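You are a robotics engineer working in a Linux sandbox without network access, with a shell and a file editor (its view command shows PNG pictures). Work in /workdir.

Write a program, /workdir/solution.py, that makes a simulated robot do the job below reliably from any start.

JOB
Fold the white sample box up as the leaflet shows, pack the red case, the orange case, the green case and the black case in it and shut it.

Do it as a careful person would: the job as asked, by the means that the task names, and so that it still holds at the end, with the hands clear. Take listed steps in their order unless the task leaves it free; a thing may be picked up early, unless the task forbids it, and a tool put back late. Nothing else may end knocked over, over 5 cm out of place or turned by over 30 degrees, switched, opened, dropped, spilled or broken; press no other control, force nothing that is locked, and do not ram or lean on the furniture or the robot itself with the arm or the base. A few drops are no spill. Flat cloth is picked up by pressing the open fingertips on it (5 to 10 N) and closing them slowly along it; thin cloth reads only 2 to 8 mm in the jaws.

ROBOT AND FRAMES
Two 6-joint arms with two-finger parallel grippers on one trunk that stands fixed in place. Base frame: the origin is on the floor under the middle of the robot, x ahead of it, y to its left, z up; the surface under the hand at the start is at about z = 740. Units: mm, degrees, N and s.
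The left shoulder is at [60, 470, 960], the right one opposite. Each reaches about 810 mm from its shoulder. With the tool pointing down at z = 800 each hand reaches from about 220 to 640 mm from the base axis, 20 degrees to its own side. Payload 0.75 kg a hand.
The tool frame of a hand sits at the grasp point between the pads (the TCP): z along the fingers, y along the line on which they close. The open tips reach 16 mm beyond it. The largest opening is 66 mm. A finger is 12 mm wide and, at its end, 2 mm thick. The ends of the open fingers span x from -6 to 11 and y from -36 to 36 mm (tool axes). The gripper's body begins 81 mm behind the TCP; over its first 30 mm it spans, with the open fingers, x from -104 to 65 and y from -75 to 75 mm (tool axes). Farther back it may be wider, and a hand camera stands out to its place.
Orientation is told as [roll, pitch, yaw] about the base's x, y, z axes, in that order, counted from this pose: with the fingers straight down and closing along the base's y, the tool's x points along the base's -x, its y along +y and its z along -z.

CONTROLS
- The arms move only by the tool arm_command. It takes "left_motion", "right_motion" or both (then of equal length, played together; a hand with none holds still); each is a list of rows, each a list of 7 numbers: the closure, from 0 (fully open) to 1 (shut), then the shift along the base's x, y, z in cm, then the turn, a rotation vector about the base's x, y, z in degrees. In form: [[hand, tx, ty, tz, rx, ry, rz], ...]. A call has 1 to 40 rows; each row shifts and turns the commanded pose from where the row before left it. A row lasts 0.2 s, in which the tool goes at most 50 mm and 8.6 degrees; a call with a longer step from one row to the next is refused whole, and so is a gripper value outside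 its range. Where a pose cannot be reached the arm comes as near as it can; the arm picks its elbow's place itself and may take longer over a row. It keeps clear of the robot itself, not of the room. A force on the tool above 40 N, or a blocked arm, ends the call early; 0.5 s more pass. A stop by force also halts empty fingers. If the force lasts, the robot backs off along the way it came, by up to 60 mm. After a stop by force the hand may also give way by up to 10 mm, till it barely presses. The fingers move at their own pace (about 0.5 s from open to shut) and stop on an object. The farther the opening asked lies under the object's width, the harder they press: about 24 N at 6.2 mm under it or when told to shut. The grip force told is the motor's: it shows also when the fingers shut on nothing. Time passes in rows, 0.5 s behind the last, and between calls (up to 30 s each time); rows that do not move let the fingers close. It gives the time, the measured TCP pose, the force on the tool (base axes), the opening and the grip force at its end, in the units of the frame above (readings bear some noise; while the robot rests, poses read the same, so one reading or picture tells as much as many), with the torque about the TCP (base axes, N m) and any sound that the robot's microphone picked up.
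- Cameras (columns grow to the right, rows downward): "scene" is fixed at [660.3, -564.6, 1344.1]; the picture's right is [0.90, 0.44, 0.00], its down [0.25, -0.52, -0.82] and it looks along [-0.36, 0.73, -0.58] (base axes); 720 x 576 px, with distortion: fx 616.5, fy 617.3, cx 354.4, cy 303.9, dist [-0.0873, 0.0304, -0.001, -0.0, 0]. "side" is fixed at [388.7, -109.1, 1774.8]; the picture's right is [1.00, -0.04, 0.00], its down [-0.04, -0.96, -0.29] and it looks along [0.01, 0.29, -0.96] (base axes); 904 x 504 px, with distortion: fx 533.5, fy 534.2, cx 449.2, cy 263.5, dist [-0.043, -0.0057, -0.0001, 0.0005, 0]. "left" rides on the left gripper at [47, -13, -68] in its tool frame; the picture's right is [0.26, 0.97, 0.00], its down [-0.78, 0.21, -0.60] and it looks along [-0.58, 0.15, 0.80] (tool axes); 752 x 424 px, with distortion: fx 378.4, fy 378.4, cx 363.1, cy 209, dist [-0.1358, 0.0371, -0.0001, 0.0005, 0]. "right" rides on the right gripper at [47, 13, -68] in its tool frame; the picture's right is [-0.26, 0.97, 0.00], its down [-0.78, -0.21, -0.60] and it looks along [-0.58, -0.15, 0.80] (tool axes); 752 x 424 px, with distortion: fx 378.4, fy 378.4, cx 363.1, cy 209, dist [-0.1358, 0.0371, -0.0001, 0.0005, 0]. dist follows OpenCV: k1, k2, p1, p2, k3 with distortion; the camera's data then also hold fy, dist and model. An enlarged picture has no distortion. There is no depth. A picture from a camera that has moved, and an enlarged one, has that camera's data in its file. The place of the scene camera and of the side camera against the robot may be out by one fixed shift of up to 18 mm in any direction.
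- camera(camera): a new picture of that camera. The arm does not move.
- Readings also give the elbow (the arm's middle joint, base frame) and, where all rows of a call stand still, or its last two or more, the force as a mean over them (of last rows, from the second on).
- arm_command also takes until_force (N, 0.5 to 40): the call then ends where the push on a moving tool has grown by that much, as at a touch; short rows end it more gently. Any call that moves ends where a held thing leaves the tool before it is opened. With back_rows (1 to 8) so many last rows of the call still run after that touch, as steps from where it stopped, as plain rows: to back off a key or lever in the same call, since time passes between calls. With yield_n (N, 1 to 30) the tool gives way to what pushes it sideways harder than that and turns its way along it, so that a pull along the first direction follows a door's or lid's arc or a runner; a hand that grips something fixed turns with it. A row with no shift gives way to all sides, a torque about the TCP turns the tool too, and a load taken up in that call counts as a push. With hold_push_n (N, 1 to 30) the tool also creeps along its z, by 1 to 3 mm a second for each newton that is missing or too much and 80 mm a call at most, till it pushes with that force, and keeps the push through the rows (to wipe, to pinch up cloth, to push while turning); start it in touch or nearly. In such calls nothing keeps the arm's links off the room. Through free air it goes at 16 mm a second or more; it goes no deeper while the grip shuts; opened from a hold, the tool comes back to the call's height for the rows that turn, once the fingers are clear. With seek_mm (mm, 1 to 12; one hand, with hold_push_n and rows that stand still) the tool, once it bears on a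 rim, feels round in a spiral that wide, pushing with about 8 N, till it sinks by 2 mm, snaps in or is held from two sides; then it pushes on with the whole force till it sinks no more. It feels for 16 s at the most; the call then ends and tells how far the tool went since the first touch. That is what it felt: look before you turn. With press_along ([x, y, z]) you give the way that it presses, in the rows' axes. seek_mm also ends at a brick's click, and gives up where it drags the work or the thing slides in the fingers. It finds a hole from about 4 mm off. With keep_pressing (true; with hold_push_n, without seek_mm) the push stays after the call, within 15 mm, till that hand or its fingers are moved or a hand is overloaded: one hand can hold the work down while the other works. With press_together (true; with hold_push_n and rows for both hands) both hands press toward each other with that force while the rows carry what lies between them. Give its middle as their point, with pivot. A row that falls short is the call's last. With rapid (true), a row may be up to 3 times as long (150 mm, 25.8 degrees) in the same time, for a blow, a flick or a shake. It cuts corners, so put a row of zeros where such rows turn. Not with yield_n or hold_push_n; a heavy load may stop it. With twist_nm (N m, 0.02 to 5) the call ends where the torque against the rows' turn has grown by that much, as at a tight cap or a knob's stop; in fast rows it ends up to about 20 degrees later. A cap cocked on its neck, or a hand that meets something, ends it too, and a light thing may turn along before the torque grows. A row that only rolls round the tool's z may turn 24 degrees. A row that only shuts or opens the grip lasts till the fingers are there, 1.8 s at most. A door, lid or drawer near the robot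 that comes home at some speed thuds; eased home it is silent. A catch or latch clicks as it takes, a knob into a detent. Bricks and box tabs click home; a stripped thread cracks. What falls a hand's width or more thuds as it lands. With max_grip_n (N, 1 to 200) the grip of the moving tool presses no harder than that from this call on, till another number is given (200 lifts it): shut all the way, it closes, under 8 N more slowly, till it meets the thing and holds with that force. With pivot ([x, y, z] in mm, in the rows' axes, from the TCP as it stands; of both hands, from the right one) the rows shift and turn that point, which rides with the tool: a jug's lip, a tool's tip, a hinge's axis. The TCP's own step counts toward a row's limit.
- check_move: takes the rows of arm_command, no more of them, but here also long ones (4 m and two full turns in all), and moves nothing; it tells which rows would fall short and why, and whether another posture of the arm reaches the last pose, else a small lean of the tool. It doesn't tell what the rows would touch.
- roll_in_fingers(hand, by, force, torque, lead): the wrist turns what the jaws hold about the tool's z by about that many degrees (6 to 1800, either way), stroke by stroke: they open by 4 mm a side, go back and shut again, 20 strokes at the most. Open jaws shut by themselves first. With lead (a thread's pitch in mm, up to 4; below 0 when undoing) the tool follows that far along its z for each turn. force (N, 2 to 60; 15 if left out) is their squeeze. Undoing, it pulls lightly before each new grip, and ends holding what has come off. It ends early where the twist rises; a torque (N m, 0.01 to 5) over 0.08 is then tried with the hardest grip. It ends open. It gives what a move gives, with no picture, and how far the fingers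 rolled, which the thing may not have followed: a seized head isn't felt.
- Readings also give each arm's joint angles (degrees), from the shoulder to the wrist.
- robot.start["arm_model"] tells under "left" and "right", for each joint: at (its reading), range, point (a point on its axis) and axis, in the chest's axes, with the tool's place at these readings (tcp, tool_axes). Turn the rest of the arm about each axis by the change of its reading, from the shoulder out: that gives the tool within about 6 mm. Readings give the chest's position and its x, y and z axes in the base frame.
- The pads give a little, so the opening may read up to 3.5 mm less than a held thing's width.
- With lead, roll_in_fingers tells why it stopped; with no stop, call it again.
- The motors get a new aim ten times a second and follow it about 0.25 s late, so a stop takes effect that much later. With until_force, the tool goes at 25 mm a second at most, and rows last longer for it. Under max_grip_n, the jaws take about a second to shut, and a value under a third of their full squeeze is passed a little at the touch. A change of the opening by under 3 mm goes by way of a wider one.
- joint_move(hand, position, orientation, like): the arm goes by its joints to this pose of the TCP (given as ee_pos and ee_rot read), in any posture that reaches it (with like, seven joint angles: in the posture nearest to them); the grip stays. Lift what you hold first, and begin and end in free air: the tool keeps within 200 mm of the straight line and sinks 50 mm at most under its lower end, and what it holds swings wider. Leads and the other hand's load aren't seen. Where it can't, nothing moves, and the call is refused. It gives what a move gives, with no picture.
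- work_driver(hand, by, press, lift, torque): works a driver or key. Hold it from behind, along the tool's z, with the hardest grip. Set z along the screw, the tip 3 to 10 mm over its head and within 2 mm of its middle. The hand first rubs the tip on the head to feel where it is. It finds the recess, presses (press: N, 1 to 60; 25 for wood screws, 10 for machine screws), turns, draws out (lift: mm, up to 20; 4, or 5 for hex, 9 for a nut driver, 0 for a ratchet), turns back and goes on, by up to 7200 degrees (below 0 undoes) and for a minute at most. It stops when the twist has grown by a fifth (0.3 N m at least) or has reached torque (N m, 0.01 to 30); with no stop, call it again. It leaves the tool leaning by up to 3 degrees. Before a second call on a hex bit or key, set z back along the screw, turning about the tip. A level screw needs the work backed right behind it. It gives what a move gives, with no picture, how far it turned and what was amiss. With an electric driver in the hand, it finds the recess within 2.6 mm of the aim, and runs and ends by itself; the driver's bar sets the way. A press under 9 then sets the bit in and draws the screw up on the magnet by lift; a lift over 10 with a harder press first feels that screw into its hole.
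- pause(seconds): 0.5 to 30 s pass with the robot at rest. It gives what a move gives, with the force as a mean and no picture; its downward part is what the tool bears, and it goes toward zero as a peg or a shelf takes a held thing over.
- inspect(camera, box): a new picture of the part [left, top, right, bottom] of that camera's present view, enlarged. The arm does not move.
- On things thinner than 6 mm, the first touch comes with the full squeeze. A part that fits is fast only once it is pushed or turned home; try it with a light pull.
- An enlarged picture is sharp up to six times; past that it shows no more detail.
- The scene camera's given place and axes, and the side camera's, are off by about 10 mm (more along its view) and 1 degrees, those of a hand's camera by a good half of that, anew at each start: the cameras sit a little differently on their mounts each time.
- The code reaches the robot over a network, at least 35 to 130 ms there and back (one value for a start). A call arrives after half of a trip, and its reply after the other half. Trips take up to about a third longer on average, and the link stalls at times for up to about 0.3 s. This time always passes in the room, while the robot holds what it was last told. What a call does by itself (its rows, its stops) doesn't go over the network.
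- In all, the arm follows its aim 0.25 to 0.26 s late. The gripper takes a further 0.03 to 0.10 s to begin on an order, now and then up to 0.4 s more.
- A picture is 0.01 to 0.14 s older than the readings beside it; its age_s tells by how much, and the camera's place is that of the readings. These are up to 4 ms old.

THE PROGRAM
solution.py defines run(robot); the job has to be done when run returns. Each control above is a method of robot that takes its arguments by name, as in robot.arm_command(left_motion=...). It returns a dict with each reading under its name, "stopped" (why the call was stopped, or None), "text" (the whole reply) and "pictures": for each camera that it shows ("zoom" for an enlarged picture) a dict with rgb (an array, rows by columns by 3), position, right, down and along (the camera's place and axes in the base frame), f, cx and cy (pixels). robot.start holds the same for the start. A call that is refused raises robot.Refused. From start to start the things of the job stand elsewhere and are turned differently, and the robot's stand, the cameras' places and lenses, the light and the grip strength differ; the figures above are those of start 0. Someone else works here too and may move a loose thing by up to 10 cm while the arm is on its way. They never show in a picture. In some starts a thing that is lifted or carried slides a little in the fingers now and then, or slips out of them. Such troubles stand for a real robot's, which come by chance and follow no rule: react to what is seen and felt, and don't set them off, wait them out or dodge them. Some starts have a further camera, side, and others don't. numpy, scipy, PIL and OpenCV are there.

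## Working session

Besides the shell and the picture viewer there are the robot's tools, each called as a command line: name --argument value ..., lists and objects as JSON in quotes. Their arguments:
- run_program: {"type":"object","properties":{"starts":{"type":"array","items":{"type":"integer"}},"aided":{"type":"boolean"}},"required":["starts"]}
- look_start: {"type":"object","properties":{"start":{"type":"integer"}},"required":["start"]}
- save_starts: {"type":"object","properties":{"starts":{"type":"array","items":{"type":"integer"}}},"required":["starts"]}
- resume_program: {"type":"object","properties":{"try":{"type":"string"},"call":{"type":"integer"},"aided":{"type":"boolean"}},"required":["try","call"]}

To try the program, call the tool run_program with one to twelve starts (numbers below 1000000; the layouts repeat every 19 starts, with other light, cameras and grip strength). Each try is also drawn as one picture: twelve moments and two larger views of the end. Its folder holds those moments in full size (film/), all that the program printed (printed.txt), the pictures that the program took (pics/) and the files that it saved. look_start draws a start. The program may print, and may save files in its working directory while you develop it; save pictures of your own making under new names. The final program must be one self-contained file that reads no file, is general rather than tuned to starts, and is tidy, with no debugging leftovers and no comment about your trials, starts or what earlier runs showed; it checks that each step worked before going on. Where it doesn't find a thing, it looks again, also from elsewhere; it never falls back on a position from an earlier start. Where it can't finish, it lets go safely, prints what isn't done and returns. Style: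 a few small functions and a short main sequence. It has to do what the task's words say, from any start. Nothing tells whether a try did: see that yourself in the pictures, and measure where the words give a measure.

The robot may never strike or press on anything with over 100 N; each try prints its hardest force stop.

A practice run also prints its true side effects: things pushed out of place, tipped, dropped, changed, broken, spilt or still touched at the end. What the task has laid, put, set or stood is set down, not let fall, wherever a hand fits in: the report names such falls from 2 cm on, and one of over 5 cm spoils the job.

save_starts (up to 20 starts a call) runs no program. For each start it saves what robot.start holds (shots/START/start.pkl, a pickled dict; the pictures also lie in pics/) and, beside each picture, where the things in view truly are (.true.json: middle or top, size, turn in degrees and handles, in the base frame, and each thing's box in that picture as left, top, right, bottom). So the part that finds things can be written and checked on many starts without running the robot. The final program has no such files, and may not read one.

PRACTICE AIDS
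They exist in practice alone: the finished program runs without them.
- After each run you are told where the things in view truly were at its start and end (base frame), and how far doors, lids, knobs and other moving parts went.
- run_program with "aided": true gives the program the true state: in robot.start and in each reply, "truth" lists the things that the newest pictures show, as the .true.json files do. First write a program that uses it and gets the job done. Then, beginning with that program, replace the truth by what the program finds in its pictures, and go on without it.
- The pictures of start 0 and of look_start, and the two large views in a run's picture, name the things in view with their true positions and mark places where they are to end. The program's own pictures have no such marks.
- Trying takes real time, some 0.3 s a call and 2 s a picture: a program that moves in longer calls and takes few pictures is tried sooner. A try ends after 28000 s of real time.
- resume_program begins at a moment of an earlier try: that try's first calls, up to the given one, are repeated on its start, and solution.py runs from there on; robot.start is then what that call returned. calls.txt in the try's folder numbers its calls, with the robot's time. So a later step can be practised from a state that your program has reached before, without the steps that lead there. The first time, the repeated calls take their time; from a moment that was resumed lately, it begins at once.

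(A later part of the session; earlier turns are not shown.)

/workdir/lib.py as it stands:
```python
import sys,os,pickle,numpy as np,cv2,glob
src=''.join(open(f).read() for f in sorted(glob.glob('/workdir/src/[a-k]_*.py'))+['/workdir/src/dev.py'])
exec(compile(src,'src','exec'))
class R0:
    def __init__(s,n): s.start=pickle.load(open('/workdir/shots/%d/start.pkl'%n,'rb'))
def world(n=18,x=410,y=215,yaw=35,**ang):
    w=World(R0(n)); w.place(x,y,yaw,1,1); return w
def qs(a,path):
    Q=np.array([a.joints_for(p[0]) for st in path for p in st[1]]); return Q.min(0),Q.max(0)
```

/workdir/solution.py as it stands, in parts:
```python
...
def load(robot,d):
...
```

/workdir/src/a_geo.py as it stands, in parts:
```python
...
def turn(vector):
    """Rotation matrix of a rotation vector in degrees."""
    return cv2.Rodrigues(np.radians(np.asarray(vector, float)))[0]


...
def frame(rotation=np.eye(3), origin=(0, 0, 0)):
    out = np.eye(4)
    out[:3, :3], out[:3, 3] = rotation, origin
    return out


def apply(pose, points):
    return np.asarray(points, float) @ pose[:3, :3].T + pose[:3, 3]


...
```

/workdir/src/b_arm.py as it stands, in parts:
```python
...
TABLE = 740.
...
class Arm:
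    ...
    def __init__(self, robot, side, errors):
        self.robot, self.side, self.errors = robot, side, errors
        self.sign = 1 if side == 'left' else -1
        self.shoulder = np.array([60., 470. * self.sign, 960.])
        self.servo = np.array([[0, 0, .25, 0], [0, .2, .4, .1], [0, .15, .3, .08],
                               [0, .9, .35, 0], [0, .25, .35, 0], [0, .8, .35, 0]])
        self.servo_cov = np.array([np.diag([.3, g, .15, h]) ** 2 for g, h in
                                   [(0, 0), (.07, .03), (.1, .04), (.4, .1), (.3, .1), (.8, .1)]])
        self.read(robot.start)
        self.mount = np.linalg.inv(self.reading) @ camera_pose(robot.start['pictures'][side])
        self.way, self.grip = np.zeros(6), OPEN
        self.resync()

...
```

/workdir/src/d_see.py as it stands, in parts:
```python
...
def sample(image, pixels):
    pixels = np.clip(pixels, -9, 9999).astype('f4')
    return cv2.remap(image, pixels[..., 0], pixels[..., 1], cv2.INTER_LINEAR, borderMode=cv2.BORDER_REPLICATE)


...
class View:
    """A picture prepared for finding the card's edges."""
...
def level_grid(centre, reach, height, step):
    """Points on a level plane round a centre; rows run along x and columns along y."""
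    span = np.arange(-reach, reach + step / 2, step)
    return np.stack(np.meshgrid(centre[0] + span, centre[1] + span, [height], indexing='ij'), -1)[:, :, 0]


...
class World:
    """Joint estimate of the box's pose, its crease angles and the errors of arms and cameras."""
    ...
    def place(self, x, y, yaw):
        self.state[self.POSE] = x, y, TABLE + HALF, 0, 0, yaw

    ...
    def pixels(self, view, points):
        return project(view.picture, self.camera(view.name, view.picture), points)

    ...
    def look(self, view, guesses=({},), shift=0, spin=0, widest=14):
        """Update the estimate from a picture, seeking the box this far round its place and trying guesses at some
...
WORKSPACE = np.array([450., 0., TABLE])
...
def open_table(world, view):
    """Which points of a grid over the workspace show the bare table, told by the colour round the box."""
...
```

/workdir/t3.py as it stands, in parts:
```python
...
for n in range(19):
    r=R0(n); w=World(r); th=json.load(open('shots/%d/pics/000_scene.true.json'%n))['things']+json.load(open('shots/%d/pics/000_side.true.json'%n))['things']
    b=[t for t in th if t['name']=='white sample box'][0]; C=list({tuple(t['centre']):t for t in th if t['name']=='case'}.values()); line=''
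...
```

```bash
cd /workdir && ls v | head -80; python3 -c "
import json
for t in json.load(open('shots/0/pics/000_side.true.json'))['things']: print(t)
" | cut -c1-330
```

```text
c00.png
c01.png
c02.png
c03.png
c04.png
c05.png
c06.png
c07.png
c08.png
c09.png
c10.png
c11.png
c12.png
c13.png
c14.png
c15.png
c16.png
c17.png
c18.png
c19.png
c20.png
c21.png
c22.png
c23.png
c24.png
c25.png
c26.png
c27.png
c28.png
c29.png
c30.png
c31.png
c32.png
c33.png
c34.png
c35.png
c36.png
c37.png
c38.png
c39.png
c40.png
c41.png
c42.png
c43.png
f_left.png
f_right.png
gleft0.png
gleft2.png
gright0.png
gright2.png
m.png
rect.png
scenes0.png
scenes1.png
scenes2.png
scenes3.png
{'name': 'white sample box', 'centre': [357.0, 299.0, 741.0], 'size': [173.0, 138.0, 3.0], 'yaw': 34.0, 'tilt': 0, 'foot_top_z': [740.0, 743.0], 'box': [369, 175, 477, 267]}
{'name': 'case', 'centre': [430.0, -50.0, 748.0], 'size': [46.0, 46.0, 17.0], 'yaw': 120.0, 'tilt': 0, 'foot_top_z': [740.0, 757.0], 'box': [452, 372, 485, 406]}
{'name': 'white sample box inside', 'top': [356.0, 301.0, 743.0], 'size': [146.0, 101.0], 'yaw': 34.0}
{'name': 'case', 'centre': [616.0, 78.0, 748.0], 'size': [46.0, 46.0, 17.0], 'yaw': -78.0, 'tilt': 0, 'foot_top_z': [740.0, 757.0], 'box': [545, 302, 576, 332]}
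{'name': 'case', 'centre': [488.0, -157.0, 748.0], 'size': [46.0, 46.0, 17.0], 'yaw': 27.0, 'tilt': 0, 'foot_top_z': [740.0, 757.0], 'box': [486, 430, 521, 465]}
{'name': 'case', 'centre': [350.0, 34.0, 748.0], 'size': [46.0, 46.0, 17.0], 'yaw': 108.0, 'tilt': 0, 'foot_top_z': [740.0, 757.0]}
{'name': 'white sample box right side', 'centre': [446.0, 360.0, 741.0], 'moves': 'turns', 'axis': [0.56, -0.83, 0.0], 'pivot': [428.0, 348.0, 741.0], 'now': 0.0, 'shut_open': [90.0, 0.0], 'box': [447, 172, 493, 217]}
{'name': 'white sample box front wall', 'centre': [407.0, 224.0, 741.0], 'moves': 'turns', 'axis': [-0.83, -0.56, 0.0], 'pivot': [395.0, 242.0, 741.0], 'now': -0.0, 'shut_open': [90.0, 0.0], 'box': [408, 219, 491, 285]}
{'name': 'white sample box right front ear', 'centre': [498.0, 283.0, 741.0], 'handles': [[506.0, 263.0, 741.0]], 'moves': 'turns', 'axis': [-0.83, -0.56, 0.0], 'pivot': [483.0, 306.0, 741.0], 'now': -0.0, 'shut_open': [90.0, 0.0], 'box': [478, 207, 504, 237]}
{'name': 'white sample box wall top', 'centre': [421.0, 203.0, 741.0], 'moves': 'turns', 'axis': [-0.83, -0.56, 0.0], 'pivot': [419.0, 206.0, 741.0], 'now': -0.0, 'shut_open': [90.0, 0.0], 'box': [423, 235, 490, 286]}
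{'name': 'white sample box back wall', 'centre': [306.0, 374.0, 741.0], 'moves': 'turns', 'axis': [0.83, 0.56, 0.0], 'pivot': [318.0, 356.0, 741.0], 'now': -0.0, 'shut_open': [90.0, 0.0], 'box': [358, 154, 432, 215]}
{'name': 'white sample box right back ear', 'centre': [395.0, 434.0, 741.0], 'handles': [[382.0, 447.0, 741.0]], 'moves': 'turns', 'axis': [0.83, 0.56, 0.0], 'pivot': [410.0, 415.0, 741.0], 'now': 0.0, 'shut_open': [90.0, 0.0], 'box': [425, 150, 448, 161]}
{'name': 'white sample box inner wall', 'centre': [435.0, 183.0, 741.0], 'handles': [[442.0, 172.0, 741.0]], 'moves': 'turns', 'axis': [-0.83, -0.56, 0.0], 'pivot': [423.0, 201.0, 741.0], 'now': 0.0, 'shut_open': [90.0, 0.0], 'box': [424, 238, 502, 301]}
{'name': 'box leaflet', 'centre': [552.0, 486.0, 873.0], 'size': [420.0, 193.0, 265.0], 'yaw': -47.0, 'tilt': 0, 'foot_top_z': [740.0, 1005.0], 'box': [411, -14, 645, 226]}
{'name': 'white sample box left side', 'centre': [267.0, 238.0, 741.0], 'moves': 'turns', 'axis': [-0.56, 0.83, 0.0], 'pivot': [285.0, 251.0, 741.0], 'now': 0.0, 'shut_open': [90.0, 0.0], 'box': [354, 216, 408, 279]}
{'name': 'white sample box left front ear', 'centre': [319.0, 162.0, 741.0], 'handles': [[338.0, 149.0, 741.0]], 'moves': 'turns', 'axis': [-0.83, -0.56, 0.0], 'pivot': [303.0, 184.0, 741.0], 'now': -0.0, 'shut_open': [90.0, 0.0], 'box': [391, 267, 423, 296]}
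```

```bash
cd /workdir && cat > t4.py <<'E'
from lib import *
import json
tiles=[]
for n in range(19):
    r=R0(n); w=World(r); th=json.load(open('shots/%d/pics/000_scene.true.json'%n))['things']+json.load(open('shots/%d/pics/000_side.true.json'%n))['things']
    w.place(430,150,0); V={c:View(c,r.start['pictures'][c]) for c in ('scene','side')}
    w.look(V['scene'],shift=260,spin=180); w.look(V['side'],shift=27,spin=10)
    g=level_grid(WORKSPACE,600,TABLE,5.); F={c:open_table(w,V[c]) for c in V}
    im=sample(V['side'].picture['rgb'],w.pixels(V['side'],g)).copy()
    im[F['side']&F['scene']]=(0,200,0); im[F['side']&~F['scene']]=(0,110,0); im[~F['side']&F['scene']]=(0,150,200)
    def px(p): return tuple(int(v) for v in ((np.array(p[:2])-g[0,0,:2])/5)[::-1])
    for t in th:
        if 'size' in t and 'centre' in t and not t['name'].startswith('white'):
            P=apply(frame(turn(Z*t['yaw']),t['centre']),[(a*t['size'][0]/2,b*t['size'][1]/2,0) for a,b in((1,1),(1,-1),(-1,-1),(-1,1))])
            cv2.polylines(im,[np.array([px(p) for p in P])],True,(255,0,0),1)
    for p in ((60,470),(60,-470),(400,235)): cv2.circle(im,px(p) ,2,(255,255,0),-1)
    im=np.ascontiguousarray(im[::-1,::-1])[20:215]; cv2.putText(im,str(n),(2,14),0,.5,(255,255,255),1); tiles.append(im)
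tiles.append(tiles[0]*0)
cv2.imwrite('v/m.png',cv2.resize(np.vstack([np.hstack(tiles[k:k+5]) for k in range(0,20,5)])[...,::-1],None,fx=1.4,fy=1.4))
E
python3 t4.py
```

```text
(no output)
```

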